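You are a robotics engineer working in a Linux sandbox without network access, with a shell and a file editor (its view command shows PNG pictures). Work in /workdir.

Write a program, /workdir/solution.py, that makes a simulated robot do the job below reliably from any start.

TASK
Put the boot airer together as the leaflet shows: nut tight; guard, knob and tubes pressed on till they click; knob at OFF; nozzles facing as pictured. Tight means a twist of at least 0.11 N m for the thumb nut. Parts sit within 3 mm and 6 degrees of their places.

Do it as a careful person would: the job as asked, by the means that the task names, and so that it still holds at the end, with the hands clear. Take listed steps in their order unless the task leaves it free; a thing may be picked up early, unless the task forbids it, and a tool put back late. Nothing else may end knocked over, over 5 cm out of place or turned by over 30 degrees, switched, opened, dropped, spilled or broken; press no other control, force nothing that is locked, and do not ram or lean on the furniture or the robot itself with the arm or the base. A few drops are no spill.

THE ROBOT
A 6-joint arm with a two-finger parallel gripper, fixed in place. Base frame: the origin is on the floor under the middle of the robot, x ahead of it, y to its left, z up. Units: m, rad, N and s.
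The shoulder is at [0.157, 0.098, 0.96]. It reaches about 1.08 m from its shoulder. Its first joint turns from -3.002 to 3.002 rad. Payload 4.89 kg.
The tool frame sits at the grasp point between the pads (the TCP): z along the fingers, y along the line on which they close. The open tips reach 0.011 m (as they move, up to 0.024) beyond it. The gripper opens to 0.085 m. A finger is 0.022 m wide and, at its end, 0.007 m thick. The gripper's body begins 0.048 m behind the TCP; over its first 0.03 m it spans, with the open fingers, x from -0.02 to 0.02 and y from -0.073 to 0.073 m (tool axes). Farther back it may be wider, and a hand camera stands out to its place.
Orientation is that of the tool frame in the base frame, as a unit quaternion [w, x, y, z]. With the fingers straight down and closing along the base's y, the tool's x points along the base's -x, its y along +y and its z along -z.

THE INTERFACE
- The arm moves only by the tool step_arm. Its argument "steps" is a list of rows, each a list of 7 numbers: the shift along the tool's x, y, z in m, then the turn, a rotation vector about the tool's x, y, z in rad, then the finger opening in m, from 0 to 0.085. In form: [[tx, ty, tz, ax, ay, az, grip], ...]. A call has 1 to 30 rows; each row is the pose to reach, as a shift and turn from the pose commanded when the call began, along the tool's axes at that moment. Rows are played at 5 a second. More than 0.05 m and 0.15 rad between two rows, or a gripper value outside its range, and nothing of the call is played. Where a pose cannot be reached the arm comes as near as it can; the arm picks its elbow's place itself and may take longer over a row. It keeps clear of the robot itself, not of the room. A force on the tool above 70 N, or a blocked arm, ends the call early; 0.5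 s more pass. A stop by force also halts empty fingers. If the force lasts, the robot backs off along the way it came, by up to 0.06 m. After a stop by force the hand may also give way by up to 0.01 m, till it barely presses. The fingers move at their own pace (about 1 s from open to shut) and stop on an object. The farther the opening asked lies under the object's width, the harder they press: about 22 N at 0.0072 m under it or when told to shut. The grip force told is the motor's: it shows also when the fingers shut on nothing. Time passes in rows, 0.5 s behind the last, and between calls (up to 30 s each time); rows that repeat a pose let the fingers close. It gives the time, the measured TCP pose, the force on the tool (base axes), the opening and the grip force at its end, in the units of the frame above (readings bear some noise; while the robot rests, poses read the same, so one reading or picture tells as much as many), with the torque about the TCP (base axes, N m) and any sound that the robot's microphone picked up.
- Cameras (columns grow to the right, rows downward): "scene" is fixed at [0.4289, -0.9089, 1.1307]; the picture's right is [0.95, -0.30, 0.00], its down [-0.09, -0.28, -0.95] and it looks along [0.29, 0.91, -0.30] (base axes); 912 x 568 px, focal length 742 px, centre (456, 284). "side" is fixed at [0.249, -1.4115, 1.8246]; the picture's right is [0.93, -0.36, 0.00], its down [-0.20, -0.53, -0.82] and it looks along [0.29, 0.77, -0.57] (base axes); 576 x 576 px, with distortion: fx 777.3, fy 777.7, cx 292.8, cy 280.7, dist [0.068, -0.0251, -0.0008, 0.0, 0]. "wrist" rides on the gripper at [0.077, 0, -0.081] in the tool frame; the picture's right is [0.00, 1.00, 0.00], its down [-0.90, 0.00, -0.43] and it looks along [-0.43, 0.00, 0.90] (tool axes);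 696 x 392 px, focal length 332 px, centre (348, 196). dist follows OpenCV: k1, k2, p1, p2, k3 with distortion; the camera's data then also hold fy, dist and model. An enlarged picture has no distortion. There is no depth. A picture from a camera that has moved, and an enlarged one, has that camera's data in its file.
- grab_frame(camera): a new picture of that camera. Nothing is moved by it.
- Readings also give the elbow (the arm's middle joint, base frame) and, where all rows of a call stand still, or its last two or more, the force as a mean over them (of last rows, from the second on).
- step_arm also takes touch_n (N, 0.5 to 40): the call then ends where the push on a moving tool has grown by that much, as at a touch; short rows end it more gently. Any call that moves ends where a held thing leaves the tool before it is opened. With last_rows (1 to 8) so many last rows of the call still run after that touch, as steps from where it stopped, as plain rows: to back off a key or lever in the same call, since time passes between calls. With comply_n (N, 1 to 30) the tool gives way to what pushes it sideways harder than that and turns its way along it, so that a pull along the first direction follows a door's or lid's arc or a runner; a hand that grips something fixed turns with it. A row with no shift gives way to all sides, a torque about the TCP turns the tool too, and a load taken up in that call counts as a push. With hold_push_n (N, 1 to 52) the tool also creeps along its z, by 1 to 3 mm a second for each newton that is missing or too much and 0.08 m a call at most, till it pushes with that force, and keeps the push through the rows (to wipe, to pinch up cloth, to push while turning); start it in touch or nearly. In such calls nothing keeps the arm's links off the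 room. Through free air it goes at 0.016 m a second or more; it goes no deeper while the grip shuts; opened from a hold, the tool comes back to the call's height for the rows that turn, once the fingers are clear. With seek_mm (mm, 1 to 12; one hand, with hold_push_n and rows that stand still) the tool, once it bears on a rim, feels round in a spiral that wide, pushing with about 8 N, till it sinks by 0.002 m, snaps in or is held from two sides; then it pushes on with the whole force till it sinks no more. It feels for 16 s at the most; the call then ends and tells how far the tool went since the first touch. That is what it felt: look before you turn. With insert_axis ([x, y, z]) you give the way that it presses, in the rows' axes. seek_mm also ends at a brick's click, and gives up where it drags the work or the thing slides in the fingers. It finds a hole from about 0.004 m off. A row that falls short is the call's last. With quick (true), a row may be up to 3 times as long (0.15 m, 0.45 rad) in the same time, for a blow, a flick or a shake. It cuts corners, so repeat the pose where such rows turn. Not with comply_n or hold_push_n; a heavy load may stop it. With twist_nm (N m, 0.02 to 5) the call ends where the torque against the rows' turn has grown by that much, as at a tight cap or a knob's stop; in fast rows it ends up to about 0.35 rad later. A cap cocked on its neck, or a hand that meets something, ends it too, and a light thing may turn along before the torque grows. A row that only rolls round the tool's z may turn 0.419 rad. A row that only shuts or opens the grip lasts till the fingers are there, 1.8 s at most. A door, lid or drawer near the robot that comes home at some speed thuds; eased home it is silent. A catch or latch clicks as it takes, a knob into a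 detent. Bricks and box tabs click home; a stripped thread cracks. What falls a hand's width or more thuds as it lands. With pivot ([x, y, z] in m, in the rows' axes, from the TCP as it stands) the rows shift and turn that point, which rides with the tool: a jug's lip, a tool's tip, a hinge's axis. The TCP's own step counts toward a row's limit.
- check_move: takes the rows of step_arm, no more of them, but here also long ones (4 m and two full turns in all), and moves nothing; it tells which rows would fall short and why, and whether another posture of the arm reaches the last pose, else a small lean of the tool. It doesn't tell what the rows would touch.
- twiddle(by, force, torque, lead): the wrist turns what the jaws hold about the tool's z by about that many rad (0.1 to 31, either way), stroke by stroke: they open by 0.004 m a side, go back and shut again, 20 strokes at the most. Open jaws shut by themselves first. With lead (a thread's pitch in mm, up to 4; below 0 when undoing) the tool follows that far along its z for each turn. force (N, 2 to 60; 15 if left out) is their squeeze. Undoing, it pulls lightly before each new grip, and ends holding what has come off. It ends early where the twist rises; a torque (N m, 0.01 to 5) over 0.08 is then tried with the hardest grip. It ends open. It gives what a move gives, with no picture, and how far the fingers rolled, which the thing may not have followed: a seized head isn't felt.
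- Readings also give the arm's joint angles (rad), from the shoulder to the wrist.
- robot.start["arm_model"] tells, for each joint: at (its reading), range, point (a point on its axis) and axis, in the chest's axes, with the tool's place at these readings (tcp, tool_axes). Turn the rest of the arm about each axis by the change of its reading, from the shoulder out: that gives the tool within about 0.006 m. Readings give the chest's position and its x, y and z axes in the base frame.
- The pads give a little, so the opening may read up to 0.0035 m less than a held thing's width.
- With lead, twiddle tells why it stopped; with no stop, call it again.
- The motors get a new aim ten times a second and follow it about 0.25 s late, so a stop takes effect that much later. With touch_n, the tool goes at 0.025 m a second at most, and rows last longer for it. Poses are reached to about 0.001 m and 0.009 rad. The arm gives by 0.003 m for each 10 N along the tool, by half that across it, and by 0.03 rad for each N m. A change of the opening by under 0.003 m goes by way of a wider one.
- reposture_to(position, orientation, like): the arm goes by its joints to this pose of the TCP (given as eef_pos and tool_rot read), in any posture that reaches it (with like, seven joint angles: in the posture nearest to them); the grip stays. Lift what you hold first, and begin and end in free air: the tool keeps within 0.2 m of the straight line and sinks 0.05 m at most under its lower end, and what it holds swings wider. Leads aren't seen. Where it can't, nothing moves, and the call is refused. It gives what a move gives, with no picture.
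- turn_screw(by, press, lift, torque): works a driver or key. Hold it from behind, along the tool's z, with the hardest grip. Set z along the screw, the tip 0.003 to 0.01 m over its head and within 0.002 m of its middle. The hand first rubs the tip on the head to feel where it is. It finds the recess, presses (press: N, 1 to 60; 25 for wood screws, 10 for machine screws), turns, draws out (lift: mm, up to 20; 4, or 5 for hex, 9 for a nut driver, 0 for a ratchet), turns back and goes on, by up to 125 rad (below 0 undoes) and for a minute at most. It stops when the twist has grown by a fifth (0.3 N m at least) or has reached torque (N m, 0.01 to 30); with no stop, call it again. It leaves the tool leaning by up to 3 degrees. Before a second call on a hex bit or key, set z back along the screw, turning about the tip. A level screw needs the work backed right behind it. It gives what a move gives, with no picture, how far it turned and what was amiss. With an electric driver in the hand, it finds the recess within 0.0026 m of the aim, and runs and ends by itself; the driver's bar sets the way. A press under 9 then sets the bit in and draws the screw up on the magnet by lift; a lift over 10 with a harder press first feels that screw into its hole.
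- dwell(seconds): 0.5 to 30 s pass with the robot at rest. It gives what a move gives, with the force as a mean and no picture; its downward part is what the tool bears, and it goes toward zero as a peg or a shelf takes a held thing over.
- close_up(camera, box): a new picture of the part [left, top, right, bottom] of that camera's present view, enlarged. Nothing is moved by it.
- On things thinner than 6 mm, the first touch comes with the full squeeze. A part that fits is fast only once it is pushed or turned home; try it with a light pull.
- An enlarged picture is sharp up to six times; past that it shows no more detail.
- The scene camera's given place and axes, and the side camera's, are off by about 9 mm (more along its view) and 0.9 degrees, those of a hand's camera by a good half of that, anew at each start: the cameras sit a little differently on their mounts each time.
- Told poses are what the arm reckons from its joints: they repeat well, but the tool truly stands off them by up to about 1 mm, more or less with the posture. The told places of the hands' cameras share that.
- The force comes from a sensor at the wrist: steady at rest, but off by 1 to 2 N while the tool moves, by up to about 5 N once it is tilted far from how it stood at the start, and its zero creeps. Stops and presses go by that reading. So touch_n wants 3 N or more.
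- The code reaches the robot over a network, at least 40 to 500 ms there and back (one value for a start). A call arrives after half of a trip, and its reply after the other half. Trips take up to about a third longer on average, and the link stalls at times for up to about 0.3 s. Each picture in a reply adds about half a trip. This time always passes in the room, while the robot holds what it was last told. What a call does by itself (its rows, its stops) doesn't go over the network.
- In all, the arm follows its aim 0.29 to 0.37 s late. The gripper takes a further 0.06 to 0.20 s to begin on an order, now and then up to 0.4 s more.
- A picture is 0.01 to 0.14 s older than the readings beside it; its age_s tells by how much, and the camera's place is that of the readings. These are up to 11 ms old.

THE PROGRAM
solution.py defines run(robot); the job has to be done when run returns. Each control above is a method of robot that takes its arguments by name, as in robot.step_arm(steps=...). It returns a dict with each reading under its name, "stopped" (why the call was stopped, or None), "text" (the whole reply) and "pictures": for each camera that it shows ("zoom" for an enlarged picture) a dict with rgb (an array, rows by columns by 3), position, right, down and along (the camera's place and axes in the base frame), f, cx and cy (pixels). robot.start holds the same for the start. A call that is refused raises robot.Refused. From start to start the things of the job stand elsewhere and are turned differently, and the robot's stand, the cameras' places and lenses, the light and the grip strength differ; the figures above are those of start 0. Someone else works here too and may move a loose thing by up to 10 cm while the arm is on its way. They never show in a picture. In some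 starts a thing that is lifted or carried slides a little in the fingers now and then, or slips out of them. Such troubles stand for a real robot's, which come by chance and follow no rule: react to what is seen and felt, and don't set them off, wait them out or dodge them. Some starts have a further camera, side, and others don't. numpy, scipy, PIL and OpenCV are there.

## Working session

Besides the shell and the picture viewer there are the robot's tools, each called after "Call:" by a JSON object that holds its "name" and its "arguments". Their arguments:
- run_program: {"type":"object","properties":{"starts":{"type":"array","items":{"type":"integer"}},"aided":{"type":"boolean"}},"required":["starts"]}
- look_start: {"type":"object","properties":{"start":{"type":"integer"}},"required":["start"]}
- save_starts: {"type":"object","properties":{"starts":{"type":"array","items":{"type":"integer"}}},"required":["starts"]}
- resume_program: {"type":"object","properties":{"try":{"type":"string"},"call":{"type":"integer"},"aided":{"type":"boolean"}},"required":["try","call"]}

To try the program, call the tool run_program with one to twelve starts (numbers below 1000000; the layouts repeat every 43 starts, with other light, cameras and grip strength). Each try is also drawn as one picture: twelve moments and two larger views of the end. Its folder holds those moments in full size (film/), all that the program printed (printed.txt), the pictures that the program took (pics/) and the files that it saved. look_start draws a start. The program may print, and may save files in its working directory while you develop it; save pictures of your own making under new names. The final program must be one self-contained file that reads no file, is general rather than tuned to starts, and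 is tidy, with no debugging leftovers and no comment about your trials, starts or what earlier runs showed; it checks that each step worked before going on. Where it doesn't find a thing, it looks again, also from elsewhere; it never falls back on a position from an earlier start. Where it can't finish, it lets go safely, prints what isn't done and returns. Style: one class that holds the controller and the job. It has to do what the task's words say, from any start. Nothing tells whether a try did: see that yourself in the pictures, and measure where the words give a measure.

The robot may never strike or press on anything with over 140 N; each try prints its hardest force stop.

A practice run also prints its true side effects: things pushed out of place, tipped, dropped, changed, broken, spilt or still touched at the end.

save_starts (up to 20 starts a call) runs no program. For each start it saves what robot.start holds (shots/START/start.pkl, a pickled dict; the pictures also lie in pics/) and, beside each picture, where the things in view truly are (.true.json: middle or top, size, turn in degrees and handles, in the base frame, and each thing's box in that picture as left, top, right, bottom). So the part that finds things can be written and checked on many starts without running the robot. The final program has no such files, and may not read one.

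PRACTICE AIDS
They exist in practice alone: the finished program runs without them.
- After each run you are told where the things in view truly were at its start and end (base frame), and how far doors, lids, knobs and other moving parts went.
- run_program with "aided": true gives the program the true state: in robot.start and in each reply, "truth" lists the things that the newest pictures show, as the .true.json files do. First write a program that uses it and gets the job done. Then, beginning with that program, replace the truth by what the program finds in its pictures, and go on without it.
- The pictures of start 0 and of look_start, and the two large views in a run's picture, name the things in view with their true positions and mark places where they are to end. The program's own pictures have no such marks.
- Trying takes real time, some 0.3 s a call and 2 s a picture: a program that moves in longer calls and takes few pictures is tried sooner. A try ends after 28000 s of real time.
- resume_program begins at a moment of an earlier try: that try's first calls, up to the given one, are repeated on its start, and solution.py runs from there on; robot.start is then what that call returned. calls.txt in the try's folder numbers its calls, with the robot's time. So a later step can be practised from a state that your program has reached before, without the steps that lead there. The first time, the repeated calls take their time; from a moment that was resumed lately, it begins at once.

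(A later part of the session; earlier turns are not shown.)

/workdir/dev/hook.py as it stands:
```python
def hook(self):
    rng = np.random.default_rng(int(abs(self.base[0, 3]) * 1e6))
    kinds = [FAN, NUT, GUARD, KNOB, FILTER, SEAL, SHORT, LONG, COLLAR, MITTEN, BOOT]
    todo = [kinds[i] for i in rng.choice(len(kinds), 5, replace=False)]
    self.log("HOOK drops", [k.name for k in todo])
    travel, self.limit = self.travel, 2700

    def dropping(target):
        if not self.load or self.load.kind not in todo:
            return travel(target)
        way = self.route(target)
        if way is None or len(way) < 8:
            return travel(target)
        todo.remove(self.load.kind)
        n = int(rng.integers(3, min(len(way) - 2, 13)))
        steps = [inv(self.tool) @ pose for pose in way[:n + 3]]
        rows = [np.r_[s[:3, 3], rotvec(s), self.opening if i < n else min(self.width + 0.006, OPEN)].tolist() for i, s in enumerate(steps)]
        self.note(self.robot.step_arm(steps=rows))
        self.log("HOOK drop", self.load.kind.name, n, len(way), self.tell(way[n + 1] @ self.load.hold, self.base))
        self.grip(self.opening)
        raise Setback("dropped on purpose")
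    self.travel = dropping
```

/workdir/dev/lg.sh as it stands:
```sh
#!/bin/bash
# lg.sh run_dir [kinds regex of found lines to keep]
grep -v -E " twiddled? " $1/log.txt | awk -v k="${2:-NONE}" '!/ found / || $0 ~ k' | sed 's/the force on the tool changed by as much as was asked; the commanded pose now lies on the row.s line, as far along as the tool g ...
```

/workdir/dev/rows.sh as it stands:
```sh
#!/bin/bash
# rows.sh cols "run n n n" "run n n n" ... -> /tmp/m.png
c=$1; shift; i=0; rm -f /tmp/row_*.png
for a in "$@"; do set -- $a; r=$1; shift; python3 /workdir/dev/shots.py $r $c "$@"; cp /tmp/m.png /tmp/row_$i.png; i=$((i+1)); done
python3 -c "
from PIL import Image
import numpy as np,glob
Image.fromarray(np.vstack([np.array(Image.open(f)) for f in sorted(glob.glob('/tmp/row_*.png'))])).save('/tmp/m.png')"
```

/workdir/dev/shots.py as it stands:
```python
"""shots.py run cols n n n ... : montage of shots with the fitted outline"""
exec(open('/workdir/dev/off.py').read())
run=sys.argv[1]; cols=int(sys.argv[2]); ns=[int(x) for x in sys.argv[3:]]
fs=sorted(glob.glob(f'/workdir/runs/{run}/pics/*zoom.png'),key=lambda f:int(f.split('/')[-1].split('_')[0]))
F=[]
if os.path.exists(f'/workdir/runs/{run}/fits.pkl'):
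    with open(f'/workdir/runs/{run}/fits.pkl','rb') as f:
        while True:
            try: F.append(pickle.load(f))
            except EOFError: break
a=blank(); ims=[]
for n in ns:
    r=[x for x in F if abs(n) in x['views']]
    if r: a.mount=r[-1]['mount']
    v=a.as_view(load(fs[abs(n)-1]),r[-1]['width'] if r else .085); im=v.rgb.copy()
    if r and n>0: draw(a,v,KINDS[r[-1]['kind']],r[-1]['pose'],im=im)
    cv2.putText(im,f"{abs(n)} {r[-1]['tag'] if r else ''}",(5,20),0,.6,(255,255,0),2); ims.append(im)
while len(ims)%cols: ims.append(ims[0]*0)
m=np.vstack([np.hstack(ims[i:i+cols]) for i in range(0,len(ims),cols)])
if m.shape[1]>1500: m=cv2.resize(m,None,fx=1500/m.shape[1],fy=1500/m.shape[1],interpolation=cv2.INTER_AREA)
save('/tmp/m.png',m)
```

Call:
{"name": "run_program", "arguments": {"starts": [94,95,96,97,99,100,101,102,103,105,106,107], "aided": true}}

```text
start 94: the program ran to its end; ended at 621 s after 240 calls; force stops 0; side effects: none; picture: runs/030_start94/film.png
truly, at the start (base frame, m): heater base middle [0.826, 0.195, 0.793], turned -91.0 degrees; fan wheel middle [0.681, 0.332, 0.759], turned -91.0 degrees; air filter middle [0.688, 0.201, 0.758], turned -66.0 degrees; seal ring middle [0.618, 0.508, 0.761], turned -91.0 degrees; boot nozzle middle [0.877, 0.589, 0.779], turned -105.0 degrees; drip collar middle [0.646, 0.683, 0.748], turned 47.0 degrees; seal ring middle [0.61, -0.112, 0.761], turned -91.0 degrees; boot nozzle middle [0.675, -0.003, 0.779], turned 170.0 degrees; drip collar middle [0.692, -0.194, 0.758], turned -177.0 degrees; seal ring middle [0.617, 0.433, 0.761], turned -91.0 degrees; mitten nozzle middle [0.812, 0.446, 0.789], turned -36.0 degrees; seal ring middle [0.611, -0.037,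 0.761], turned -91.0 degrees; mitten nozzle middle [0.793, -0.227, 0.789], turned -19.0 degrees; thumb nut middle [0.605, 0.373, 0.755], turned 83.0 degrees; fan guard middle [0.57, 0.274, 0.775], turned -60.0 degrees; timer knob middle [0.912, -0.051, 0.759], turned 109.0 degrees
truly, at the end (base frame, m): heater base middle [0.826, 0.195, 0.793], turned -91.0 degrees; fan wheel middle [0.785, 0.165, 0.813], turned 140.0 degrees; air filter middle [0.688, 0.201, 0.758], turned -66.0 degrees; seal ring middle [0.618, 0.508, 0.761], turned -91.0 degrees; boot nozzle middle [0.659, 0.59, 0.779], turned -105.0 degrees; drip collar middle [0.646, 0.683, 0.748], turned 47.0 degrees; seal ring middle [0.61, -0.112, 0.761], turned -91.0 degrees; boot nozzle middle [0.675, -0.003, 0.779], turned 170.0 degrees; drip collar middle [0.692, -0.194, 0.758], turned -177.0 degrees; seal ring middle [0.617, 0.433, 0.761], turned -91.0 degrees; mitten nozzle middle [0.812, 0.446, 0.789], turned -36.0 degrees; seal ring middle [0.611, -0.037, 0.761], turned -91.0 degrees; mitten nozzle middle [0.793, -0.227, 0.789], turned -19.0 degrees; thumb nut middle [0.605, 0.373, 0.755], turned 83.0 degrees; fan guard middle [0.57, 0.274, 0.775], turned -60.0 degrees; timer knob middle [0.912, -0.051, 0.759], turned 109.0 degrees
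Trying again: dropped on purpose.
Trying again: dropped on purpose.
Trying again: a move ended early (None).
Trying again: a move ended early (None).
Trying again: a move ended early (None).
Trying again: a move ended early (None).
Stopped: the fan wheel could not be fitted.
Not fitted: 1 fan wheel, 1 thumb nut, 1 fan guard, 1 timer knob, 1 air filter, 4 seal ring, 2 short tube, 2 long tube, 2 drip collar, 2 mitten nozzle, 2 boot nozzle.

start 95: the program ran to its end; ended at 1324 s after 539 calls; force stops 0; side effects: none; picture: runs/030_start95/film.png
truly, at the start (base frame, m): heater base middle [0.625, 0.035, 0.793], turned -90.0 degrees; fan wheel middle [0.486, 0.444, 0.759], turned -180.0 degrees; air filter middle [0.416, -0.004, 0.758], turned -180.0 degrees; seal ring middle [0.413, 0.345, 0.761], turned -90.0 degrees; boot nozzle middle [0.577, 0.292, 0.779], turned 75.0 degrees; drip collar middle [0.753, 0.308, 0.754], turned 21.0 degrees; seal ring middle [0.413, -0.275, 0.761], turned -90.0 degrees; boot nozzle middle [0.487, -0.114, 0.779], turned 35.0 degrees; drip collar middle [0.542, -0.386, 0.758], turned -58.0 degrees; seal ring middle [0.413, 0.27, 0.761], turned -90.0 degrees; mitten nozzle middle [0.366, 0.069, 0.789], turned 173.0 degrees; seal ring middle [0.413, -0.2, 0.761], turned -90.0 degrees; mitten nozzle middle [0.651, -0.365, 0.789], turned -34.0 degrees; thumb nut middle [0.351, 0.177, 0.745], turned 23.0 degrees; fan guard middle [0.448, 0.09, 0.775], turned -90.0 degrees; timer knob middle [0.596, -0.237, 0.759], turned -79.0 degrees
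truly, at the end (base frame, m): heater base middle [0.625, 0.035, 0.793], turned -90.0 degrees; fan wheel middle [0.585, 0.075, 0.819], turned -119.0 degrees; air filter middle [0.585, 0.075, 0.855], turned -180.0 degrees; seal ring middle [0.605, -0.093, 0.807], turned -88.0 degrees; boot nozzle middle [0.661, -0.026, 0.946], turned -90.0 degrees; drip collar middle [0.674, -0.027, 0.818], turned 17.0 degrees; seal ring middle [0.605, 0.163, 0.807], turned -149.0 degrees; boot nozzle middle [0.661, 0.098, 0.946], turned -90.0 degrees; drip collar middle [0.675, 0.098, 0.818], turned -58.0 degrees; seal ring middle [0.675, 0.098, 0.807], turned -90.0 degrees; mitten nozzle middle [0.605, -0.093, 0.911], turned 90.0 degrees; seal ring middle [0.674, -0.026, 0.807], turned -89.0 degrees; mitten nozzle middle [0.605, 0.164, 0.911], turned -91.0 degrees; thumb nut middle [0.585, 0.075, 0.834], turned 30.0 degrees; fan guard middle [0.585, 0.075, 0.829], turned -105.0 degrees; timer knob middle [0.579, -0.017, 0.813], turned -89.0 degrees
Trying again: dropped on purpose.
Trying again: dropped on purpose.
Trying again: dropped on purpose.
Trying again: dropped on purpose.
Trying again: dropped on purpose.
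The boot airer is assembled.

start 96: the program ran to its end; ended at 1443 s after 609 calls; force stops 0; side effects: none; picture: runs/030_start96/film.png
truly, at the start (base frame, m): heater base middle [0.625, 0.085, 0.793], turned -90.0 degrees; fan wheel middle [0.582, 0.495, 0.759], turned 173.0 degrees; air filter middle [0.475, 0.118, 0.758], turned 18.0 degrees; seal ring middle [0.413, 0.395, 0.761], turned -90.0 degrees; boot nozzle middle [0.387, 0.481, 0.779], turned 75.0 degrees; drip collar middle [0.414, 0.562, 0.753], turned 121.0 degrees; seal ring middle [0.413, -0.225, 0.761], turned -90.0 degrees; boot nozzle middle [0.622, -0.328, 0.779], turned 42.0 degrees; drip collar middle [0.538, -0.343, 0.758], turned -3.0 degrees; seal ring middle [0.413, 0.32, 0.761], turned -90.0 degrees; mitten nozzle middle [0.418, 0.213, 0.789], turned -95.0 degrees; seal ring middle [0.413, -0.15, 0.761], turned -90.0 degrees; mitten nozzle middle [0.493, -0.162, 0.789], turned -149.0 degrees; thumb nut middle [0.649, 0.453, 0.755], turned 71.0 degrees; fan guard middle [0.379, 0.127, 0.775], turned 50.0 degrees; timer knob middle [0.383, -0.033, 0.759], turned -63.0 degrees
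truly, at the end (base frame, m): heater base middle [0.625, 0.085, 0.793], turned -90.0 degrees; fan wheel middle [0.585, 0.126, 0.819], turned 164.0 degrees; air filter middle [0.586, 0.126, 0.855], turned 3.0 degrees; seal ring middle [0.674, 0.148, 0.807], turned 150.0 degrees; boot nozzle middle [0.661, 0.023, 0.946], turned -90.0 degrees; drip collar middle [0.675, 0.023, 0.818], turned -161.0 degrees; seal ring middle [0.604, 0.213, 0.807], turned -90.0 degrees; boot nozzle middle [0.661, 0.148, 0.946], turned -90.0 degrees; drip collar middle [0.675, 0.148, 0.818], turned -12.0 degrees; seal ring middle [0.604, -0.043, 0.807], turned -61.0 degrees; mitten nozzle middle [0.605, -0.042, 0.911], turned 90.0 degrees; seal ring middle [0.674, 0.023, 0.807], turned -89.0 degrees; mitten nozzle middle [0.604, 0.213, 0.911], turned 90.0 degrees; thumb nut middle [0.585, 0.125, 0.834], turned -24.0 degrees; fan guard middle [0.585, 0.125, 0.829], turned 50.0 degrees; timer knob middle [0.579, 0.033, 0.813], turned -89.0 degrees
Trying again: dropped on purpose.
Trying again: dropped on purpose.
Trying again: dropped on purpose.
Trying again: dropped on purpose.
The boot airer is assembled.

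start 97: the program ran to its end; ended at 1314 s after 576 calls; force stops 0; side effects: none; picture: runs/030_start97/film.png
truly, at the start (base frame, m): heater base middle [0.686, 0.039, 0.793], turned -90.0 degrees; fan wheel middle [0.54, 0.175, 0.759], turned -90.0 degrees; air filter middle [0.47, 0.02, 0.758], turned 102.0 degrees; seal ring middle [0.476, 0.35, 0.761], turned -90.0 degrees; boot nozzle middle [0.729, 0.424, 0.779], turned 34.0 degrees; drip collar middle [0.482, 0.466, 0.758], turned -73.0 degrees; seal ring middle [0.473, -0.27, 0.761], turned -90.0 degrees; boot nozzle middle [0.824, -0.253, 0.769], turned 132.0 degrees; drip collar middle [0.43, -0.343, 0.758], turned -102.0 degrees; seal ring middle [0.475, 0.275, 0.761], turned -90.0 degrees; mitten nozzle middle [0.589, 0.331, 0.789], turned -113.0 degrees; seal ring middle [0.474, -0.195, 0.761], turned -90.0 degrees; mitten nozzle middle [0.639, -0.276, 0.789], turned -169.0 degrees; thumb nut middle [0.553, 0.258, 0.755], turned -149.0 degrees; fan guard middle [0.546, 0.045, 0.775], turned 89.0 degrees; timer knob middle [0.432, 0.092, 0.759], turned 27.0 degrees
truly, at the end (base frame, m): heater base middle [0.686, 0.039, 0.793], turned -90.0 degrees; fan wheel middle [0.647, 0.079, 0.819], turned -45.0 degrees; air filter middle [0.647, 0.079, 0.855], turned 82.0 degrees; seal ring middle [0.736, -0.022, 0.807], turned -89.0 degrees; boot nozzle middle [0.729, 0.424, 0.779], turned 34.0 degrees; drip collar middle [0.736, 0.101, 0.818], turned -56.0 degrees; seal ring middle [0.666, 0.167, 0.807], turned -90.0 degrees; boot nozzle middle [0.824, -0.253, 0.769], turned 132.0 degrees; drip collar middle [0.736, -0.023, 0.818], turned -99.0 degrees; seal ring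 middle [0.736, 0.102, 0.807], turned -90.0 degrees; mitten nozzle middle [0.581, 0.212, 0.765], turned 118.0 degrees; seal ring middle [0.665, -0.088, 0.807], turned -90.0 degrees; mitten nozzle middle [0.666, -0.088, 0.911], turned -90.0 degrees; thumb nut middle [0.646, 0.079, 0.834], turned -147.0 degrees; fan guard middle [0.646, 0.079, 0.829], turned 89.0 degrees; timer knob middle [0.64, -0.013, 0.813], turned -90.0 degrees
Trying again: dropped on purpose.
Trying again: dropped on purpose.
Trying again: dropped on purpose.
Trying again: dropped on purpose.
Trying again: the mitten nozzle cannot be taken.
Trying again: the mitten nozzle cannot be taken.
Trying again: the mitten nozzle cannot be taken.
Trying again: the mitten nozzle cannot be taken.
Trying again: the mitten nozzle cannot be taken.
Stopped: the mitten nozzle could not be fitted.
Not fitted: 1 mitten nozzle, 2 boot nozzle.

start 99: the program ran to its end; ended at 1246 s after 531 calls; force stops 0; side effects: none; picture: runs/030_start99/film.png
truly, at the start (base frame, m): heater base middle [0.775, 0.035, 0.793], turned -90.0 degrees; fan wheel middle [0.566, 0.079, 0.759], turned 173.0 degrees; air filter middle [0.621, -0.056, 0.758], turned 51.0 degrees; seal ring middle [0.563, 0.345, 0.761], turned -90.0 degrees; boot nozzle middle [0.741, 0.34, 0.779], turned -5.0 degrees; drip collar middle [0.587, 0.492, 0.756], turned -120.0 degrees; seal ring middle [0.563, -0.275, 0.761], turned -90.0 degrees; boot nozzle middle [0.646, -0.223, 0.779], turned 126.0 degrees; drip collar middle [0.563, -0.446, 0.748], turned 113.0 degrees; seal ring middle [0.563, 0.27, 0.761], turned -90.0 degrees; mitten nozzle middle [0.831, 0.364, 0.789], turned 39.0 degrees; seal ring middle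 [0.563, -0.2, 0.761], turned -90.0 degrees; mitten nozzle middle [0.752, -0.35, 0.789], turned 155.0 degrees; thumb nut middle [0.502, 0.396, 0.75], turned 126.0 degrees; fan guard middle [0.524, -0.105, 0.775], turned 164.0 degrees; timer knob middle [0.616, 0.21, 0.759], turned 48.0 degrees
truly, at the end (base frame, m): heater base middle [0.775, 0.035, 0.793], turned -90.0 degrees; fan wheel middle [0.735, 0.075, 0.819], turned 150.0 degrees; air filter middle [0.735, 0.075, 0.855], turned 51.0 degrees; seal ring middle [0.755, -0.093, 0.807], turned -90.0 degrees; boot nozzle middle [0.811, 0.097, 0.946], turned -90.0 degrees; drip collar middle [0.825, -0.026, 0.818], turned -29.0 degrees; seal ring middle [0.825, -0.027, 0.807], turned -91.0 degrees; boot nozzle middle [0.811, -0.027, 0.946], turned -90.0 degrees; drip collar middle [0.825, 0.097, 0.818], turned -169.0 degrees; seal ring middle [0.755, 0.164, 0.807], turned -90.0 degrees; mitten nozzle middle [0.755, -0.093, 0.911], turned -90.0 degrees; seal ring middle [0.825, 0.098, 0.807], turned -90.0 degrees; mitten nozzle middle [0.755, 0.163, 0.911], turned 89.0 degrees; thumb nut middle [0.735, 0.075, 0.834], turned 74.0 degrees; fan guard middle [0.735, 0.075, 0.829], turned 164.0 degrees; timer knob middle [0.729, -0.017, 0.813], turned -90.0 degrees
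Trying again: dropped on purpose.
Trying again: dropped on purpose.
Trying again: dropped on purpose.
Trying again: dropped on purpose.
Trying again: dropped on purpose.
The boot airer is assembled.

start 100: the program ran to its end; ended at 1500 s after 645 calls; force stops 0; side effects: bd head3 is still touched; picture: runs/030_start100/film.png
truly, at the start (base frame, m): heater base middle [0.675, 0.085, 0.793], turned -90.0 degrees; fan wheel middle [0.528, 0.22, 0.759], turned -90.0 degrees; air filter middle [0.525, 0.03, 0.758], turned 100.0 degrees; seal ring middle [0.463, 0.395, 0.761], turned -90.0 degrees; boot nozzle middle [0.722, 0.417, 0.779], turned 4.0 degrees; drip collar middle [0.578, 0.519, 0.758], turned 81.0 degrees; seal ring middle [0.463, -0.225, 0.761], turned -90.0 degrees; boot nozzle middle [0.7, -0.148, 0.779], turned 81.0 degrees; drip collar middle [0.528, -0.372, 0.756], turned -104.0 degrees; seal ring middle [0.463, 0.32, 0.761], turned -90.0 degrees; mitten nozzle middle [0.495, 0.472, 0.789], turned 168.0 degrees; seal ring middle [0.463, -0.15, 0.761], turned -90.0 degrees; mitten nozzle middle [0.462, 0.042, 0.789], turned -87.0 degrees; thumb nut middle [0.532, -0.07, 0.755], turned 66.0 degrees; fan guard middle [0.458, 0.117, 0.775], turned 171.0 degrees; timer knob middle [0.548, -0.253, 0.759], turned -34.0 degrees
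truly, at the end (base frame, m): heater base middle [0.675, 0.085, 0.793], turned -90.0 degrees; fan wheel middle [0.635, 0.125, 0.819], turned -90.0 degrees; air filter middle [0.635, 0.124, 0.855], turned 101.0 degrees; seal ring middle [0.655, -0.042, 0.807], turned -119.0 degrees; boot nozzle middle [0.722, 0.417, 0.779], turned 4.0 degrees; drip collar middle [0.725, 0.147, 0.818], turned 72.0 degrees; seal ring middle [0.654, 0.213, 0.807], turned -91.0 degrees; boot nozzle middle [0.7, -0.148, 0.779], turned 81.0 degrees; drip collar middle [0.725, 0.023, 0.818], turned -19.0 degrees; seal ring middle [0.724, 0.148, 0.807], turned -90.0 degrees; mitten nozzle middle [0.655, -0.043, 0.911], turned 90.0 degrees; seal ring middle [0.724, 0.024, 0.807], turned -90.0 degrees; mitten nozzle middle [0.147, 0.094, 0.085], turned 117.0 degrees; thumb nut middle [0.635, 0.125, 0.834], turned 94.0 degrees; fan guard middle [0.635, 0.125, 0.829], turned -117.0 degrees; timer knob middle [0.629, 0.033, 0.813], turned -90.0 degrees
Trying again: dropped on purpose.
Trying again: dropped on purpose.
Trying again: dropped on purpose.
Trying again: the timer knob is not where it was.
Trying again: dropped on purpose.
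Trying again: a mitten nozzle was not found.
Trying again: a mitten nozzle was not found.
Trying again: the mitten nozzle cannot be taken.
Trying again: the mitten nozzle cannot be taken.
Trying again: the mitten nozzle cannot be taken.
Stopped: the mitten nozzle could not be fitted.
Not fitted: 1 mitten nozzle, 2 boot nozzle.

start 101: the program ran to its end; ended at 1687 s after 302 calls; force stops 0; side effects: none; picture: runs/030_start101/film.png
truly, at the start (base frame, m): heater base middle [0.725, 0.035, 0.793], turned -90.0 degrees; fan wheel middle [0.509, 0.462, 0.759], turned 139.0 degrees; air filter middle [0.475, -0.001, 0.758], turned -145.0 degrees; seal ring middle [0.513, 0.345, 0.761], turned -90.0 degrees; boot nozzle middle [0.635, 0.245, 0.779], turned 118.0 degrees; drip collar middle [0.709, 0.437, 0.758], turned -137.0 degrees; seal ring middle [0.513, -0.275, 0.761], turned -90.0 degrees; boot nozzle middle [0.47, -0.402, 0.779], turned -23.0 degrees; drip collar middle [0.607, -0.445, 0.748], turned -154.0 degrees; seal ring middle [0.513, 0.27, 0.761], turned -90.0 degrees; mitten nozzle middle [0.82, 0.381, 0.789], turned -125.0 degrees; seal ring middle [0.513, -0.2, 0.761], turned -90.0 degrees; mitten nozzle middle [0.667, -0.333, 0.789], turned -115.0 degrees; thumb nut middle [0.486, 0.124, 0.755], turned 99.0 degrees; fan guard middle [0.562, -0.094, 0.775], turned -78.0 degrees; timer knob middle [0.481, 0.175, 0.759], turned 54.0 degrees
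truly, at the end (base frame, m): heater base middle [0.725, 0.036, 0.793], turned -90.0 degrees; fan wheel middle [0.685, 0.076, 0.819], turned 85.0 degrees; air filter middle [0.475, -0.001, 0.758], turned -145.0 degrees; seal ring middle [0.513, 0.345, 0.761], turned -90.0 degrees; boot nozzle middle [0.635, 0.245, 0.779], turned 118.0 degrees; drip collar middle [0.709, 0.437, 0.758], turned -137.0 degrees; seal ring middle [0.513, -0.275, 0.761], turned -90.0 degrees; boot nozzle middle [0.47, -0.403, 0.779], turned -23.0 degrees; drip collar middle [0.607, -0.445, 0.748], turned -154.0 degrees; seal ring middle [0.513, 0.27, 0.761], turned -90.0 degrees; mitten nozzle middle [0.82, 0.381, 0.789], turned -125.0 degrees; seal ring middle [0.513, -0.2, 0.761], turned -90.0 degrees; mitten nozzle middle [0.667, -0.333, 0.789], turned -115.0 degrees; thumb nut middle [0.685, 0.076, 0.833], turned 13.0 degrees; fan guard middle [0.562, -0.094, 0.775], turned -78.0 degrees; timer knob middle [0.481, 0.175, 0.759], turned 54.0 degrees
Trying again: dropped on purpose.
Trying again: the thumb nut did not come tight.
Trying again: the thumb nut did not come tight.
Trying again: the thumb nut did not come tight.
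Trying again: the thumb nut did not come tight.
Trying again: the thumb nut did not come tight.
Stopped: the thumb nut could not be fitted.
Not fitted: 1 thumb nut, 1 fan guard, 1 timer knob, 1 air filter, 4 seal ring, 2 short tube, 2 long tube, 2 drip collar, 2 mitten nozzle, 2 boot nozzle.

start 102: the program ran to its end; ended at 1589 s after 677 calls; force stops 0; side effects: none; picture: runs/030_start102/film.png
truly, at the start (base frame, m): heater base middle [0.675, 0.137, 0.793], turned -91.0 degrees; fan wheel middle [0.53, 0.274, 0.759], turned -91.0 degrees; air filter middle [0.433, -0.237, 0.758], turned 118.0 degrees; seal ring middle [0.469, 0.451, 0.761], turned -91.0 degrees; boot nozzle middle [0.583, 0.586, 0.779], turned 128.0 degrees; drip collar middle [0.446, 0.29, 0.758], turned -26.0 degrees; seal ring middle [0.457, -0.169, 0.761], turned -91.0 degrees; boot nozzle middle [0.448, -0.021, 0.779], turned -61.0 degrees; drip collar middle [0.68, -0.283, 0.758], turned -44.0 degrees; seal ring middle [0.467, 0.376, 0.761], turned -91.0 degrees; mitten nozzle middle [0.725, 0.497, 0.789], turned -9.0 degrees; seal ring middle [0.458, -0.094, 0.761], turned -91.0 degrees; mitten nozzle middle [0.621, -0.086, 0.789], turned 59.0 degrees; thumb nut middle [0.435, 0.198, 0.755], turned 95.0 degrees; fan guard middle [0.499, 0.195, 0.775], turned -91.0 degrees; timer knob middle [0.552, -0.309, 0.759], turned 22.0 degrees
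truly, at the end (base frame, m): heater base middle [0.675, 0.137, 0.793], turned -91.0 degrees; fan wheel middle [0.635, 0.177, 0.819], turned -112.0 degrees; air filter middle [0.636, 0.177, 0.855], turned 119.0 degrees; seal ring middle [0.657, 0.266, 0.807], turned -91.0 degrees; boot nozzle middle [0.685, 0.339, 0.767], turned 163.0 degrees; drip collar middle [0.723, 0.074, 0.818], turned -24.0 degrees; seal ring middle [0.725, 0.198, 0.807], turned -92.0 degrees; boot nozzle middle [0.71, 0.074, 0.946], turned -91.0 degrees; drip collar middle [0.726, 0.197, 0.818], turned -50.0 degrees; seal ring middle [0.723, 0.073, 0.807], turned -92.0 degrees; mitten nozzle middle [0.652, 0.009, 0.911], turned 89.0 degrees; seal ring middle [0.651, 0.009, 0.807], turned -60.0 degrees; mitten nozzle middle [0.657, 0.266, 0.911], turned -90.0 degrees; thumb nut middle [0.635, 0.178, 0.834], turned 110.0 degrees; fan guard middle [0.635, 0.178, 0.829], turned -136.0 degrees; timer knob middle [0.627, 0.086, 0.813], turned -91.0 degrees
Trying again: dropped on purpose.
Trying again: dropped on purpose.
Trying again: the timer knob is not where it was.
Trying again: dropped on purpose.
Trying again: dropped on purpose.
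Trying again: dropped on purpose.
Trying again: the boot nozzle cannot be taken.
Trying again: the boot nozzle cannot be taken.
Trying again: the boot nozzle cannot be taken.
Trying again: the boot nozzle cannot be taken.
Trying again: the boot nozzle cannot be taken.
Stopped: the boot nozzle could not be fitted.
Not fitted: 1 boot nozzle.

start 103: the program ran to its end; ended at 1426 s after 645 calls; force stops 0; side effects: none; picture: runs/030_start103/film.png
truly, at the start (base frame, m): heater base middle [0.675, 0.085, 0.793], turned -90.0 degrees; fan wheel middle [0.481, 0.225, 0.759], turned 175.0 degrees; air filter middle [0.435, 0.006, 0.758], turned -149.0 degrees; seal ring middle [0.463, 0.395, 0.761], turned -90.0 degrees; boot nozzle middle [0.668, 0.379, 0.779], turned -20.0 degrees; drip collar middle [0.436, 0.47, 0.758], turned -126.0 degrees; seal ring middle [0.463, -0.225, 0.761], turned -90.0 degrees; boot nozzle middle [0.642, -0.194, 0.779], turned 92.0 degrees; drip collar middle [0.544, -0.332, 0.758], turned 14.0 degrees; seal ring middle [0.463, 0.32, 0.761], turned -90.0 degrees; mitten nozzle middle [0.758, 0.312, 0.789], turned 51.0 degrees; seal ring middle [0.463, -0.15, 0.761], turned -90.0 degrees; mitten nozzle middle [0.71, -0.294, 0.789], turned 54.0 degrees; thumb nut middle [0.416, 0.119, 0.755], turned 142.0 degrees; fan guard middle [0.515, 0.108, 0.775], turned 121.0 degrees; timer knob middle [0.437, -0.281, 0.759], turned -125.0 degrees
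truly, at the end (base frame, m): heater base middle [0.675, 0.085, 0.793], turned -90.0 degrees; fan wheel middle [0.635, 0.125, 0.819], turned 180.0 degrees; air filter middle [0.635, 0.125, 0.855], turned -77.0 degrees; seal ring middle [0.725, 0.023, 0.807], turned -90.0 degrees; boot nozzle middle [0.711, 0.147, 0.946], turned -90.0 degrees; drip collar middle [0.725, 0.022, 0.818], turned -45.0 degrees; seal ring middle [0.656, 0.213, 0.807], turned -119.0 degrees; boot nozzle middle [0.711, 0.022, 0.946], turned -90.0 degrees; drip collar middle [0.725, 0.147, 0.818], turned -28.0 degrees; seal ring middle [0.725, 0.148, 0.807], turned -31.0 degrees; mitten nozzle middle [0.655, 0.213, 0.911], turned -90.0 degrees; seal ring middle [0.655, -0.042, 0.807], turned -89.0 degrees; mitten nozzle middle [0.655, -0.043, 0.911], turned -90.0 degrees; thumb nut middle [0.635, 0.125, 0.834], turned 141.0 degrees; fan guard middle [0.635, 0.125, 0.829], turned 121.0 degrees; timer knob middle [0.629, 0.033, 0.813], turned -90.0 degrees
Trying again: dropped on purpose.
Trying again: the air filter is not where it was.
Trying again: the air filter is not where it was.
Trying again: dropped on purpose.
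Trying again: dropped on purpose.
Trying again: dropped on purpose.
Trying again: dropped on purpose.
The boot airer is assembled.

start 105: the program ran to its end; ended at 1336 s after 574 calls; force stops 0; side effects: none; picture: runs/030_start105/film.png
truly, at the start (base frame, m): heater base middle [0.675, 0.185, 0.793], turned -90.0 degrees; fan wheel middle [0.456, 0.277, 0.759], turned -43.0 degrees; air filter middle [0.433, 0.161, 0.758], turned -30.0 degrees; seal ring middle [0.463, 0.495, 0.761], turned -90.0 degrees; boot nozzle middle [0.476, 0.665, 0.769], turned 46.0 degrees; drip collar middle [0.555, 0.656, 0.754], turned 1.0 degrees; seal ring middle [0.463, -0.125, 0.761], turned -90.0 degrees; boot nozzle middle [0.595, -0.067, 0.779], turned -141.0 degrees; drip collar middle [0.567, -0.214, 0.758], turned 78.0 degrees; seal ring middle [0.463, 0.42, 0.761], turned -90.0 degrees; mitten nozzle middle [0.627, 0.394, 0.789], turned -146.0 degrees; seal ring middle [0.463, -0.05, 0.761], turned -90.0 degrees; mitten nozzle middle [0.433, 0.08, 0.789], turned 170.0 degrees; thumb nut middle [0.547, 0.567, 0.755], turned 85.0 degrees; fan guard middle [0.54, 0.412, 0.775], turned -103.0 degrees; timer knob middle [0.764, -0.017, 0.759], turned 82.0 degrees
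truly, at the end (base frame, m): heater base middle [0.675, 0.185, 0.793], turned -90.0 degrees; fan wheel middle [0.636, 0.225, 0.819], turned -16.0 degrees; air filter middle [0.635, 0.225, 0.855], turned -60.0 degrees; seal ring middle [0.724, 0.247, 0.807], turned -120.0 degrees; boot nozzle middle [0.711, 0.247, 0.946], turned -90.0 degrees; drip collar middle [0.726, 0.123, 0.818], turned -51.0 degrees; seal ring middle [0.724, 0.123, 0.807], turned -148.0 degrees; boot nozzle middle [0.711, 0.123, 0.946], turned -90.0 degrees; drip collar middle [0.725, 0.247, 0.818], turned 72.0 degrees; seal ring middle [0.654, 0.057, 0.807], turned 120.0 degrees; mitten nozzle middle [0.655, 0.057, 0.911], turned 90.0 degrees; seal ring middle [0.655, 0.314, 0.807], turned -91.0 degrees; mitten nozzle middle [0.656, 0.313, 0.911], turned 90.0 degrees; thumb nut middle [0.635, 0.225, 0.834], turned -157.0 degrees; fan guard middle [0.635, 0.225, 0.829], turned -71.0 degrees; timer knob middle [0.629, 0.133, 0.813], turned -89.0 degrees
Trying again: dropped on purpose.
Trying again: dropped on purpose.
Trying again: dropped on purpose.
Trying again: dropped on purpose.
Trying again: the boot nozzle is not where it was.
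Trying again: dropped on purpose.
The boot airer is assembled.

start 106: the program ran to its end; ended at 993 s after 328 calls; force stops 0; side effects: none; picture: runs/030_start106/film.png
truly, at the start (base frame, m): heater base middle [0.725, 0.085, 0.793], turned -90.0 degrees; fan wheel middle [0.533, 0.046, 0.759], turned -152.0 degrees; air filter middle [0.497, -0.056, 0.758], turned -85.0 degrees; seal ring middle [0.513, 0.395, 0.761], turned -90.0 degrees; boot nozzle middle [0.573, 0.209, 0.779], turned 84.0 degrees; drip collar middle [0.582, 0.306, 0.758], turned 175.0 degrees; seal ring middle [0.513, -0.225, 0.761], turned -90.0 degrees; boot nozzle middle [0.721, -0.273, 0.779], turned -177.0 degrees; drip collar middle [0.509, -0.395, 0.748], turned 121.0 degrees; seal ring middle [0.513, 0.32, 0.761], turned -90.0 degrees; mitten nozzle middle [0.847, 0.422, 0.779], turned -173.0 degrees; seal ring middle [0.513, -0.15, 0.761], turned -90.0 degrees; mitten nozzle middle [0.646, -0.187, 0.789], turned -54.0 degrees; thumb nut middle [0.743, 0.28, 0.755], turned 13.0 degrees; fan guard middle [0.479, 0.197, 0.775], turned -175.0 degrees; timer knob middle [0.472, -0.293, 0.759], turned -153.0 degrees
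truly, at the end (base frame, m): heater base middle [0.725, 0.085, 0.793], turned -90.0 degrees; fan wheel middle [0.685, 0.125, 0.819], turned -151.0 degrees; air filter middle [0.497, -0.056, 0.758], turned -85.0 degrees; seal ring middle [0.513, 0.395, 0.761], turned -90.0 degrees; boot nozzle middle [0.592, 0.215, 0.765], turned 91.0 degrees; drip collar middle [0.582, 0.306, 0.758], turned 175.0 degrees; seal ring middle [0.513, -0.225, 0.761], turned -90.0 degrees; boot nozzle middle [0.721, -0.273, 0.779], turned -177.0 degrees; drip collar middle [0.509, -0.395, 0.748], turned 121.0 degrees; seal ring middle [0.513, 0.32, 0.761], turned -90.0 degrees; mitten nozzle middle [0.847, 0.422, 0.779], turned -173.0 degrees; seal ring middle [0.513, -0.15, 0.761], turned -90.0 degrees; mitten nozzle middle [0.646, -0.187, 0.789], turned -54.0 degrees; thumb nut middle [0.685, 0.125, 0.834], turned 99.0 degrees; fan guard middle [0.557, 0.023, 0.78], turned -88.0 degrees; timer knob middle [0.472, -0.293, 0.759], turned -153.0 degrees
Trying again: dropped on purpose.
Trying again: dropped on purpose.
Trying again: the fan guard is not where it was.
Trying again: the fan guard is not where it was.
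Trying again: the fan guard would not go on.
Trying again: the fan guard is not where it was.
Trying again: the fan guard is not where it was.
Stopped: the fan guard could not be fitted.
Not fitted: 1 fan guard, 1 timer knob, 1 air filter, 4 seal ring, 2 short tube, 2 long tube, 2 drip collar, 2 mitten nozzle, 2 boot nozzle.

start 107: the program ran to its end; ended at 1518 s after 639 calls; force stops 0; side effects: none; picture: runs/030_start107/film.png
truly, at the start (base frame, m): heater base middle [0.725, -0.015, 0.793], turned -90.0 degrees; fan wheel middle [0.492, 0.401, 0.759], turned -76.0 degrees; air filter middle [0.572, -0.074, 0.758], turned 168.0 degrees; seal ring middle [0.513, 0.295, 0.761], turned -90.0 degrees; boot nozzle middle [0.659, 0.291, 0.779], turned -74.0 degrees; drip collar middle [0.62, 0.383, 0.758], turned -96.0 degrees; seal ring middle [0.513, -0.325, 0.761], turned -90.0 degrees; boot nozzle middle [0.549, -0.406, 0.779], turned -97.0 degrees; drip collar middle [0.76, -0.246, 0.758], turned 97.0 degrees; seal ring middle [0.513, 0.22, 0.761], turned -90.0 degrees; mitten nozzle middle [0.465, 0.003, 0.789], turned 91.0 degrees; seal ring middle [0.513, -0.25, 0.761], turned -90.0 degrees; mitten nozzle middle [0.62, -0.406, 0.789], turned -94.0 degrees; thumb nut middle [0.488, 0.076, 0.755], turned -57.0 degrees; fan guard middle [0.501, -0.163, 0.775], turned -33.0 degrees; timer knob middle [0.586, -0.14, 0.759], turned 63.0 degrees
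truly, at the end (base frame, m): heater base middle [0.725, -0.015, 0.793], turned -90.0 degrees; fan wheel middle [0.685, 0.025, 0.819], turned 75.0 degrees; air filter middle [0.686, 0.025, 0.855], turned 168.0 degrees; seal ring middle [0.776, 0.047, 0.807], turned -91.0 degrees; boot nozzle middle [0.7, -0.417, 0.779], turned -24.0 degrees; drip collar middle [0.62, 0.383, 0.758], turned -96.0 degrees; seal ring middle [0.705, 0.114, 0.807], turned -120.0 degrees; boot nozzle middle [0.549, -0.406, 0.779], turned -97.0 degrees; drip collar middle [0.76, -0.246, 0.758], turned 97.0 degrees; seal ring middle [0.775, -0.077, 0.807], turned -58.0 degrees; mitten nozzle middle [0.465, 0.003, 0.789], turned 91.0 degrees; seal ring middle [0.704, -0.143, 0.807], turned -149.0 degrees; mitten nozzle middle [0.62, -0.406, 0.789], turned -95.0 degrees; fan guard middle [0.685, 0.025, 0.829], turned -33.0 degrees; timer knob middle [0.679, -0.067, 0.813], turned -90.0 degrees; long tube middle [0.775, -0.077, 0.873], turned -106.0 degrees
Trying again: dropped on purpose.
Trying again: the fan wheel is not where it was.
Trying again: the fan wheel is not where it was.
Trying again: dropped on purpose.
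Trying again: dropped on purpose.
Trying again: dropped on purpose.
Trying again: a long tube was not found.
Trying again: a long tube was not found.
Trying again: the long tube is not where it was.
Trying again: the long tube is not where it was.
Trying again: the long tube did not click.
Stopped: the long tube could not be fitted.
Not fitted: 1 long tube, 2 drip collar, 2 mitten nozzle, 2 boot nozzle.
```

```bash
cd /workdir && mv dev/hook.py /tmp/hook_used.py; grep "HOOK drop " runs/030_*/log.txt | sed 's/runs.030_start//; s/.log.txt//; s/HOOK drop//; s/|.*//' | awk '{printf "%s;  ", $0} NR%2==0{print ""}'; echo; bash dev/lg.sh runs/030_start94 'fan wheel' | tail -22; echo ======; grep -v found runs/030_start101/log.txt | cut -c1-130 | sed -n '3,34p'; grep "found thumb" runs/030_start101/log.txt
```

```text
100:128 #22  thumb nut 4 11 [-81.8 -69.3 148.1 ;  100:397 #38  fan guard 8 12 [-40.0 40.0 145.0 ;  
100:586 #61  timer knob 5 13 [-67.5 -202.1 145.2 ;  100:1227 #159  mitten nozzle 3 9 [-134.5 -73.9 159.2 ;  
101:138 #25  thumb nut 6 10 [-40.0 40.0 145.1 ;  102:321 #27  fan guard 4 9 [-73.3 45.2 148.0 ;  
102:418 #43  timer knob 7 21 [-55.1 -305.7 145.4 ;  102:836 #114  long tube 7 17 [-1.8 179.5 176.0 ;  
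102:1052 #146  mitten nozzle 6 9 [-20.0 -128.0 154.0 ;  102:1244 #169  boot nozzle 9 24 [4.8 249.8 209.5 ;  
103:369 #34  air filter 5 10 [-102.3 -15.4 157.1 ;  103:653 #79  seal ring 3 15 [-153.9 179.5 146.1 ;  
103:859 #113  short tube 3 19 [33.8 323.3 149.5 ;  103:1081 #145  drip collar 7 18 [-85.5 250.1 205.8 ;  
103:1217 #166  mitten nozzle 7 24 [30.8 -298.4 150.8 ;  105:130 #22  thumb nut 6 14 [-50.3 190.8 148.2 ;  
105:409 #38  fan guard 6 10 [-39.9 40.0 145.1 ;  105:584 #62  seal ring 7 15 [-65.8 34.1 145.2 ;  
105:853 #107  long tube 4 9 [39.6 -103.7 146.0 ;  105:1196 #157  boot nozzle 11 34 [-34.5 380.0 252.8 ;  
106:132 #23  thumb nut 9 16 [-18.8 78.6 146.6 ;  106:402 #39  fan guard 6 10 [-40.0 40.0 145.0 ;  
107:100 #18  fan wheel 9 15 [-56.8 126.5 145.2 ;  107:496 #69  thumb nut 3 10 [-155.6 72.0 153.9 ;  
107:840 #97  seal ring 4 11 [-112.9 -196.3 149.8 ;  107:1088 #140  long tube 8 11 [45.1 -61.5 133.5 ;  
94:106 #19  long tube 7 19 [34.2 112.7 182.2 ;  94:217 #34  fan wheel 5 9 [-40.0 40.0 145.1 ;  
95:113 #18  fan wheel 12 15 [-39.9 40.0 122.6 ;  95:228 #34  thumb nut 3 12 [-205.1 124.4 155.9 ;  
95:502 #50  fan guard 4 9 [-74.1 43.7 149.5 ;  95:671 #74  seal ring 3 16 [-157.7 188.5 147.6 ;  
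95:1101 #133  mitten nozzle 7 12 [4.0 -190.9 155.6 ;  96:372 #30  timer knob 3 11 [-178.5 -109.5 157.9 ;  
96:517 #51  seal ring 7 17 [-65.9 115.1 145.0 ;  96:963 #115  drip collar 12 21 [14.4 176.2 207.2 ;  
96:1232 #151  boot nozzle 7 23 [28.1 -302.0 205.9 ;  97:98 #18  fan wheel 5 9 [-39.9 40.0 145.1 ;  
97:456 #47  air filter 4 9 [-108.0 7.2 154.2 ;  97:815 #108  drip collar 8 17 [-77.8 -269.6 193.6 ;  
97:978 #135  mitten nozzle 5 15 [-44.0 171.8 175.1 ;  99:98 #18  fan wheel 4 9 [-104.4 40.5 150.9 ;  
99:239 #35  seal ring 8 14 [-165.6 37.4 146.4 ;  99:337 #49  thumb nut 8 14 [-78.0 156.7 144.5 ;  
99:633 #69  timer knob 6 24 [-120.9 121.8 145.8 ;  99:948 #119  long tube 3 17 [38.7 333.9 146.7 ;  

390 #59   grip [-0.4 -0.0 -0.4 | 0.2 0.0 -0.0] 0.0475 18.3 [-1.6, 0.7, 1.2]
399 #59 SETBACK a move ended early (None)
408 #60   hold 0.79 [-0.5 0.3 0.9 | 1.0 1.8 0.5] 0.0475
411 #60     stopped in row 12: touch None [-1.1, 0.4, -0.2]
444 #70 base 0.55 [0.1 -0.1 0.0 | 0.0 0.0 -0.0]
444 #70 found fan wheel 0.78 [-40.4 -30.4 72.1 | 2.6 -179.9 0.7]
444 #70 plan fan wheel 30.4 (1, 0.0, 130, 61) aside
478 #71   inspect 0.77 [-2.0 -0.8 0.7 | -0.3 -0.4 -0.5] [-38.4 -31.2 71.4 | -3.4 179.6 -0.3]
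480 #72   inspect 0.82 [1.2 0.6 -0.5 | -0.3 1.8 -0.4] [-39.6 -30.6 71.9 | 3.9 -178.4 -0.2]
486 #72   grip [-0.4 -0.5 -0.2 | -0.2 0.1 0.1] 0.0475 18.8 [-2.4, -2.4, 1.2]
497 #72 SETBACK a move ended early (None)
507 #73   hold 0.76 [-0.9 0.4 0.9 | 1.8 1.0 0.7] 0.0475
510 #73     stopped in row 13: touch None [-1.1, 0.2, -1.4]
543 #83 base 0.53 [0.1 -0.2 0.0 | 0.0 0.0 0.0]
543 #83 found fan wheel 0.76 [-40.8 -30.4 72.0 | 5.1 -179.9 1.4]
543 #83 plan fan wheel 32.0 (1, 45.0, 130, 61) aside
579 #84   inspect 0.71 [-0.8 -2.0 0.8 | -0.5 -0.3 -0.5] [-39.9 -32.4 71.2 | -5.9 179.7 -0.6]
582 #85   inspect 0.76 [0.8 1.6 -0.7 | -0.5 0.1 -0.1] [-40.8 -30.8 71.9 | -6.0 179.8 0.2]
588 #85   grip [-0.1 -0.4 -0.5 | 0.1 0.3 0.2] 0.0475 18.5 [-1.0, -0.2, 0.6]
599 #85 SETBACK a move ended early (None)
610 #86   hold 0.82 [-1.3 0.7 1.9 | 2.0 6.0 0.4] 0.0475
614 #86     stopped in row 12: touch None [-1.1, 0.0, 1.0]
======
47 #16 plan fan wheel 0.0 (0, 0.0, 0, 34) ((-40, 40), 0)
84 #17   inspect 0.94 [0.3 -0.1 -1.7 | 0.4 0.5 0.4] [-215.9 426.8 -1.7 | 0.4 0.5 3.9]
84 #17 plan fan wheel 0.0 (0, 0.0, 0, 34) ((-40, 40), 0)
86 #18   inspect 0.94 [-0.5 0.5 -0.4 | 0.3 0.3 -0.0] [-216.3 427.2 -0.4 | 0.3 0.3 3.9]
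92 #18   grip [0.0 -0.4 0.5 | 0.1 0.6 0.0] 0.0199 29.9 [-0.1, 0.3, 1.2]
98 #19   hold 0.91 [-0.2 -0.2 0.5 | -0.2 0.7 -0.1] 0.0199
102 #19     stopped in row 5: the force on the tool changed by as much as was asked; the commanded pose now lies on the row's line
102 #19   lower 5 True [-39.9 39.9 83.5 | -0.3 -0.0 0.2] 0.0199
103 #20   hold 0.91 [-0.6 -0.1 -0.1 | -0.0 0.4 -0.0] 0.0199
107 #20     stopped in row 5: the force on the tool changed by as much as was asked; the commanded pose now lies on the row's line
107 #20   lower 5 True [-39.1 39.8 82.7 | 0.1 -0.1 0.3] 0.0199
108 #21   hold 0.91 [-0.2 0.3 0.5 | 0.1 0.6 0.2] 0.0199
112 #21     stopped in row 5: the force on the tool changed by as much as was asked; the commanded pose now lies on the row's line
112 #21   lower 5 True [-39.9 40.8 82.8 | 0.1 -0.1 0.0] 0.0199
114 #22   hold 0.92 [-0.5 0.1 -0.3 | -0.3 0.4 -0.0] 0.0199
119 #22     stopped in row 13: the force on the tool changed by as much as was asked; the commanded pose now lies on the row's lin
119 #22   lower 5 True [-39.8 40.0 60.8 | 0.2 -0.2 -0.4] 0.0199
122 #23   seated 0.96 [-0.2 -0.1 -1.5 | 0.3 -0.8 -0.0]
122 #23 plan thumb nut 0.2 (0, 330.0, 0, 38) ((-40, 40), 30)
126 #24   inspect 0.76 [-0.3 -0.0 -0.4 | -0.3 1.4 -0.1] [-239.3 88.9 -0.4 | -0.3 1.4 -0.1]
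126 #24 plan thumb nut 0.2 (0, 330.0, 0, 38) ((-40, 40), 30)
127 #25   inspect 0.82 [-0.1 0.0 -0.4 | -0.2 1.2 -0.0] [-239.3 89.0 -0.4 | -0.2 1.2 -0.1]
133 #25   grip [-0.5 -0.5 -0.2 | -0.0 0.2 -0.0] 0.025 38.3 [0.3, -0.3, 0.7]
138 #25     None thud [0.6, 0.1, 1.3]
138 #25 HOOK drop thumb nut 6 10 [-40.0 40.0 145.1 | -0.0 -0.0 30.0]
140 #25 SETBACK dropped on purpose
169 #35 base 0.57 [0.1 0.2 0.0 | 0.0 0.0 -0.0]
169 #35 plan thumb nut 0.2 (0, 30.0, 0, 38) ((-40, 40), 330)
192 #36   inspect 0.89 [-0.4 -0.1 -0.2 | -0.1 1.2 -0.0] [-159.0 58.1 -0.2 | -0.1 1.2 -0.0]
192 #36 plan thumb nut 0.2 (0, 30.0, 0, 38) ((-40, 40), 330)
194 #37   inspect 0.9 [-0.2 -0.1 -0.4 | -0.6 0.7 -0.0] [-159.0 58.0 -0.4 | -0.6 0.7 -0.0]
200 #37   grip [-0.2 0.6 0.3 | 0.2 0.0 -0.0] 0.0246 38.1 [0.0, 0.2, 0.9]
47 #16 found thumb nut 0.85 [-239.2 89.0 -0.2 | 0.5 0.9 -0.0]
169 #35 found thumb nut 0.9 [-158.5 58.3 -0.0 | 0.4 -1.1 0.0]
397 #48 found thumb nut 0.85 [-40.0 40.4 77.5 | -1.2 -0.0 -0.0]
811 #61 found thumb nut 0.9 [-39.4 40.0 77.7 | -0.8 -0.2 -0.0]
1153 #74 found thumb nut 0.89 [-39.1 40.5 77.6 | 0.9 -0.5 0.0]
1617 #87 found thumb nut 0.93 [-40.1 41.0 77.5 | 2.1 0.1 -0.0]
```

```bash
cd /workdir && grep -v found runs/030_start101/log.txt | sed 's/the force on the tool changed.*tool got/touch/' | cut -c1-130 | sed -n '35,66p'; grep -n twiddle runs/030_start101/calls.txt | head -3 | cut -c1-400; for s in 95 96 99 100 105 106 107; do grep -h -E "twiddled" runs/030_start$s/log.txt | tail -1 | cut -c1-140; done; grep -h -B2 -A1 "30 lower\|lower 5" runs/030_start107/log.txt | head -0; bash dev/rows.sh 4 "030_start101 -18 -22 -23 -38" >/dev/null
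```

```text
205 #38   hold 0.81 [-0.1 0.1 -0.4 | -0.6 0.6 0.0] 0.0246
209 #38     stopped in row 5: touch None [0.1, 0.1, 0.1]
209 #38   lower 5 True [-39.8 39.7 84.3 | -0.5 -0.2 -29.9] 0.0246
292 #38   twiddled [-39.9 39.3 110.4 | -176.8 -31.3 -1.1] None 18.5
358 #38     the grip shut on nothing None [0.3, -0.3, 0.7]
358 #38   twiddled [-39.4 39.0 113.3 | -23.5 178.1 0.6] the grip shut on nothing 10.263
360 #38     the jaws are shut, and hold nothing None [0.1, -0.2, 0.3]
360 #38   twiddled [-39.3 39.0 113.3 | -23.5 178.1 0.6] the jaws are shut, and hold nothing 0.0
362 #38     the jaws are shut, and hold nothing None [0.5, -0.2, 0.3]
362 #38   twiddled [-39.3 39.0 113.3 | -23.5 178.1 0.6] the jaws are shut, and hold nothing 0.0
364 #38     the jaws are shut, and hold nothing None [0.4, 0.2, 0.3]
364 #38   twiddled [-39.3 39.0 113.3 | -23.5 178.1 0.6] the jaws are shut, and hold nothing 0.0
367 #38     the jaws are shut, and hold nothing None [0.4, -0.1, 0.1]
367 #38   twiddled [-39.3 39.0 113.3 | -23.5 178.1 0.6] the jaws are shut, and hold nothing 0.0
368 #38 SETBACK the thumb nut did not come tight
397 #48 base 0.57 [0.3 0.4 0.0 | 0.0 0.0 -0.1]
397 #48 plan thumb nut 0.4 (0, 15.0, 0, 38) ((-40, 40), 345)
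420 #49   inspect 0.83 [-0.6 0.4 0.7 | 1.7 0.5 0.0] [-40.6 40.9 78.2 | 0.5 0.4 0.0]
420 #49 plan thumb nut 0.4 (0, 15.0, 0, 38) ((-40, 40), 345)
422 #50   inspect 0.85 [0.3 -0.2 -0.5 | -0.6 -0.2 -0.0] [-40.3 40.6 77.7 | -0.1 0.3 0.0]
427 #50   grip [0.1 -0.5 0.4 | -0.1 0.1 0.1] 0.0242 30.7 [0.6, -0.6, 0.8]
431 #51   hold 0.84 [0.2 -0.1 -0.5 | -0.4 -0.1 0.0] 0.0242
435 #51   lower 5 False [-40.1 39.9 79.1 | -0.2 0.1 -14.6] 0.0242
515 #51   twiddled [-39.4 40.2 105.6 | -177.4 -29.8 0.6] None 18.5
578 #51   twiddled [-40.6 40.4 106.0 | -177.6 -28.9 0.5] None 15.708
642 #51   twiddled [-40.3 39.6 106.6 | -176.8 -28.1 0.8] None 15.708
705 #51   twiddled [-39.1 41.3 108.7 | -177.0 -27.2 -0.3] None 15.708
767 #51   twiddled [-40.3 40.4 110.6 | -174.0 -41.9 -1.5] None 15.533
782 #51     the grip shut on nothing None [0.3, 0.1, 1.4]
782 #51   twiddled [-39.7 37.0 113.5 | -42.1 174.3 0.8] the grip shut on nothing 0.0
784 #51 SETBACK the thumb nut did not come tight
811 #61 base 0.58 [0.1 0.5 0.0 | 0.0 0.0 -0.1]
114:114 292.0 s twiddle
115:115 357.9 s twiddle
116:116 360.1 s twiddle
482 #47   twiddled [-39.9 40.0 106.5 | 13.5 -178.9 -1.0] the twist at the wrist rose to the torque asked for 0.908
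321 #23   twiddled [-40.1 39.6 104.4 | -75.6 -163.3 0.2] the twist at the wrist rose to the torque asked for 1.065
585 #62   twiddled [-40.0 39.7 106.8 | 12.0 -179.4 0.5] the twist at the wrist rose to the torque asked for 0.768
378 #35   twiddled [-40.3 40.1 105.4 | -40.8 175.0 -0.8] the twist at the wrist rose to the torque asked for 0.908
390 #35   twiddled [-39.8 40.1 107.8 | -72.4 -164.3 0.6] the twist at the wrist rose to the torque asked for 1.361
383 #36   twiddled [-39.9 40.1 105.9 | 40.7 -174.7 -0.0] the twist at the wrist rose to the torque asked for 0.768
737 #82   twiddled [-40.1 40.2 108.2 | -7.5 179.5 -1.0] the twist at the wrist rose to the torque asked for 0.908
```

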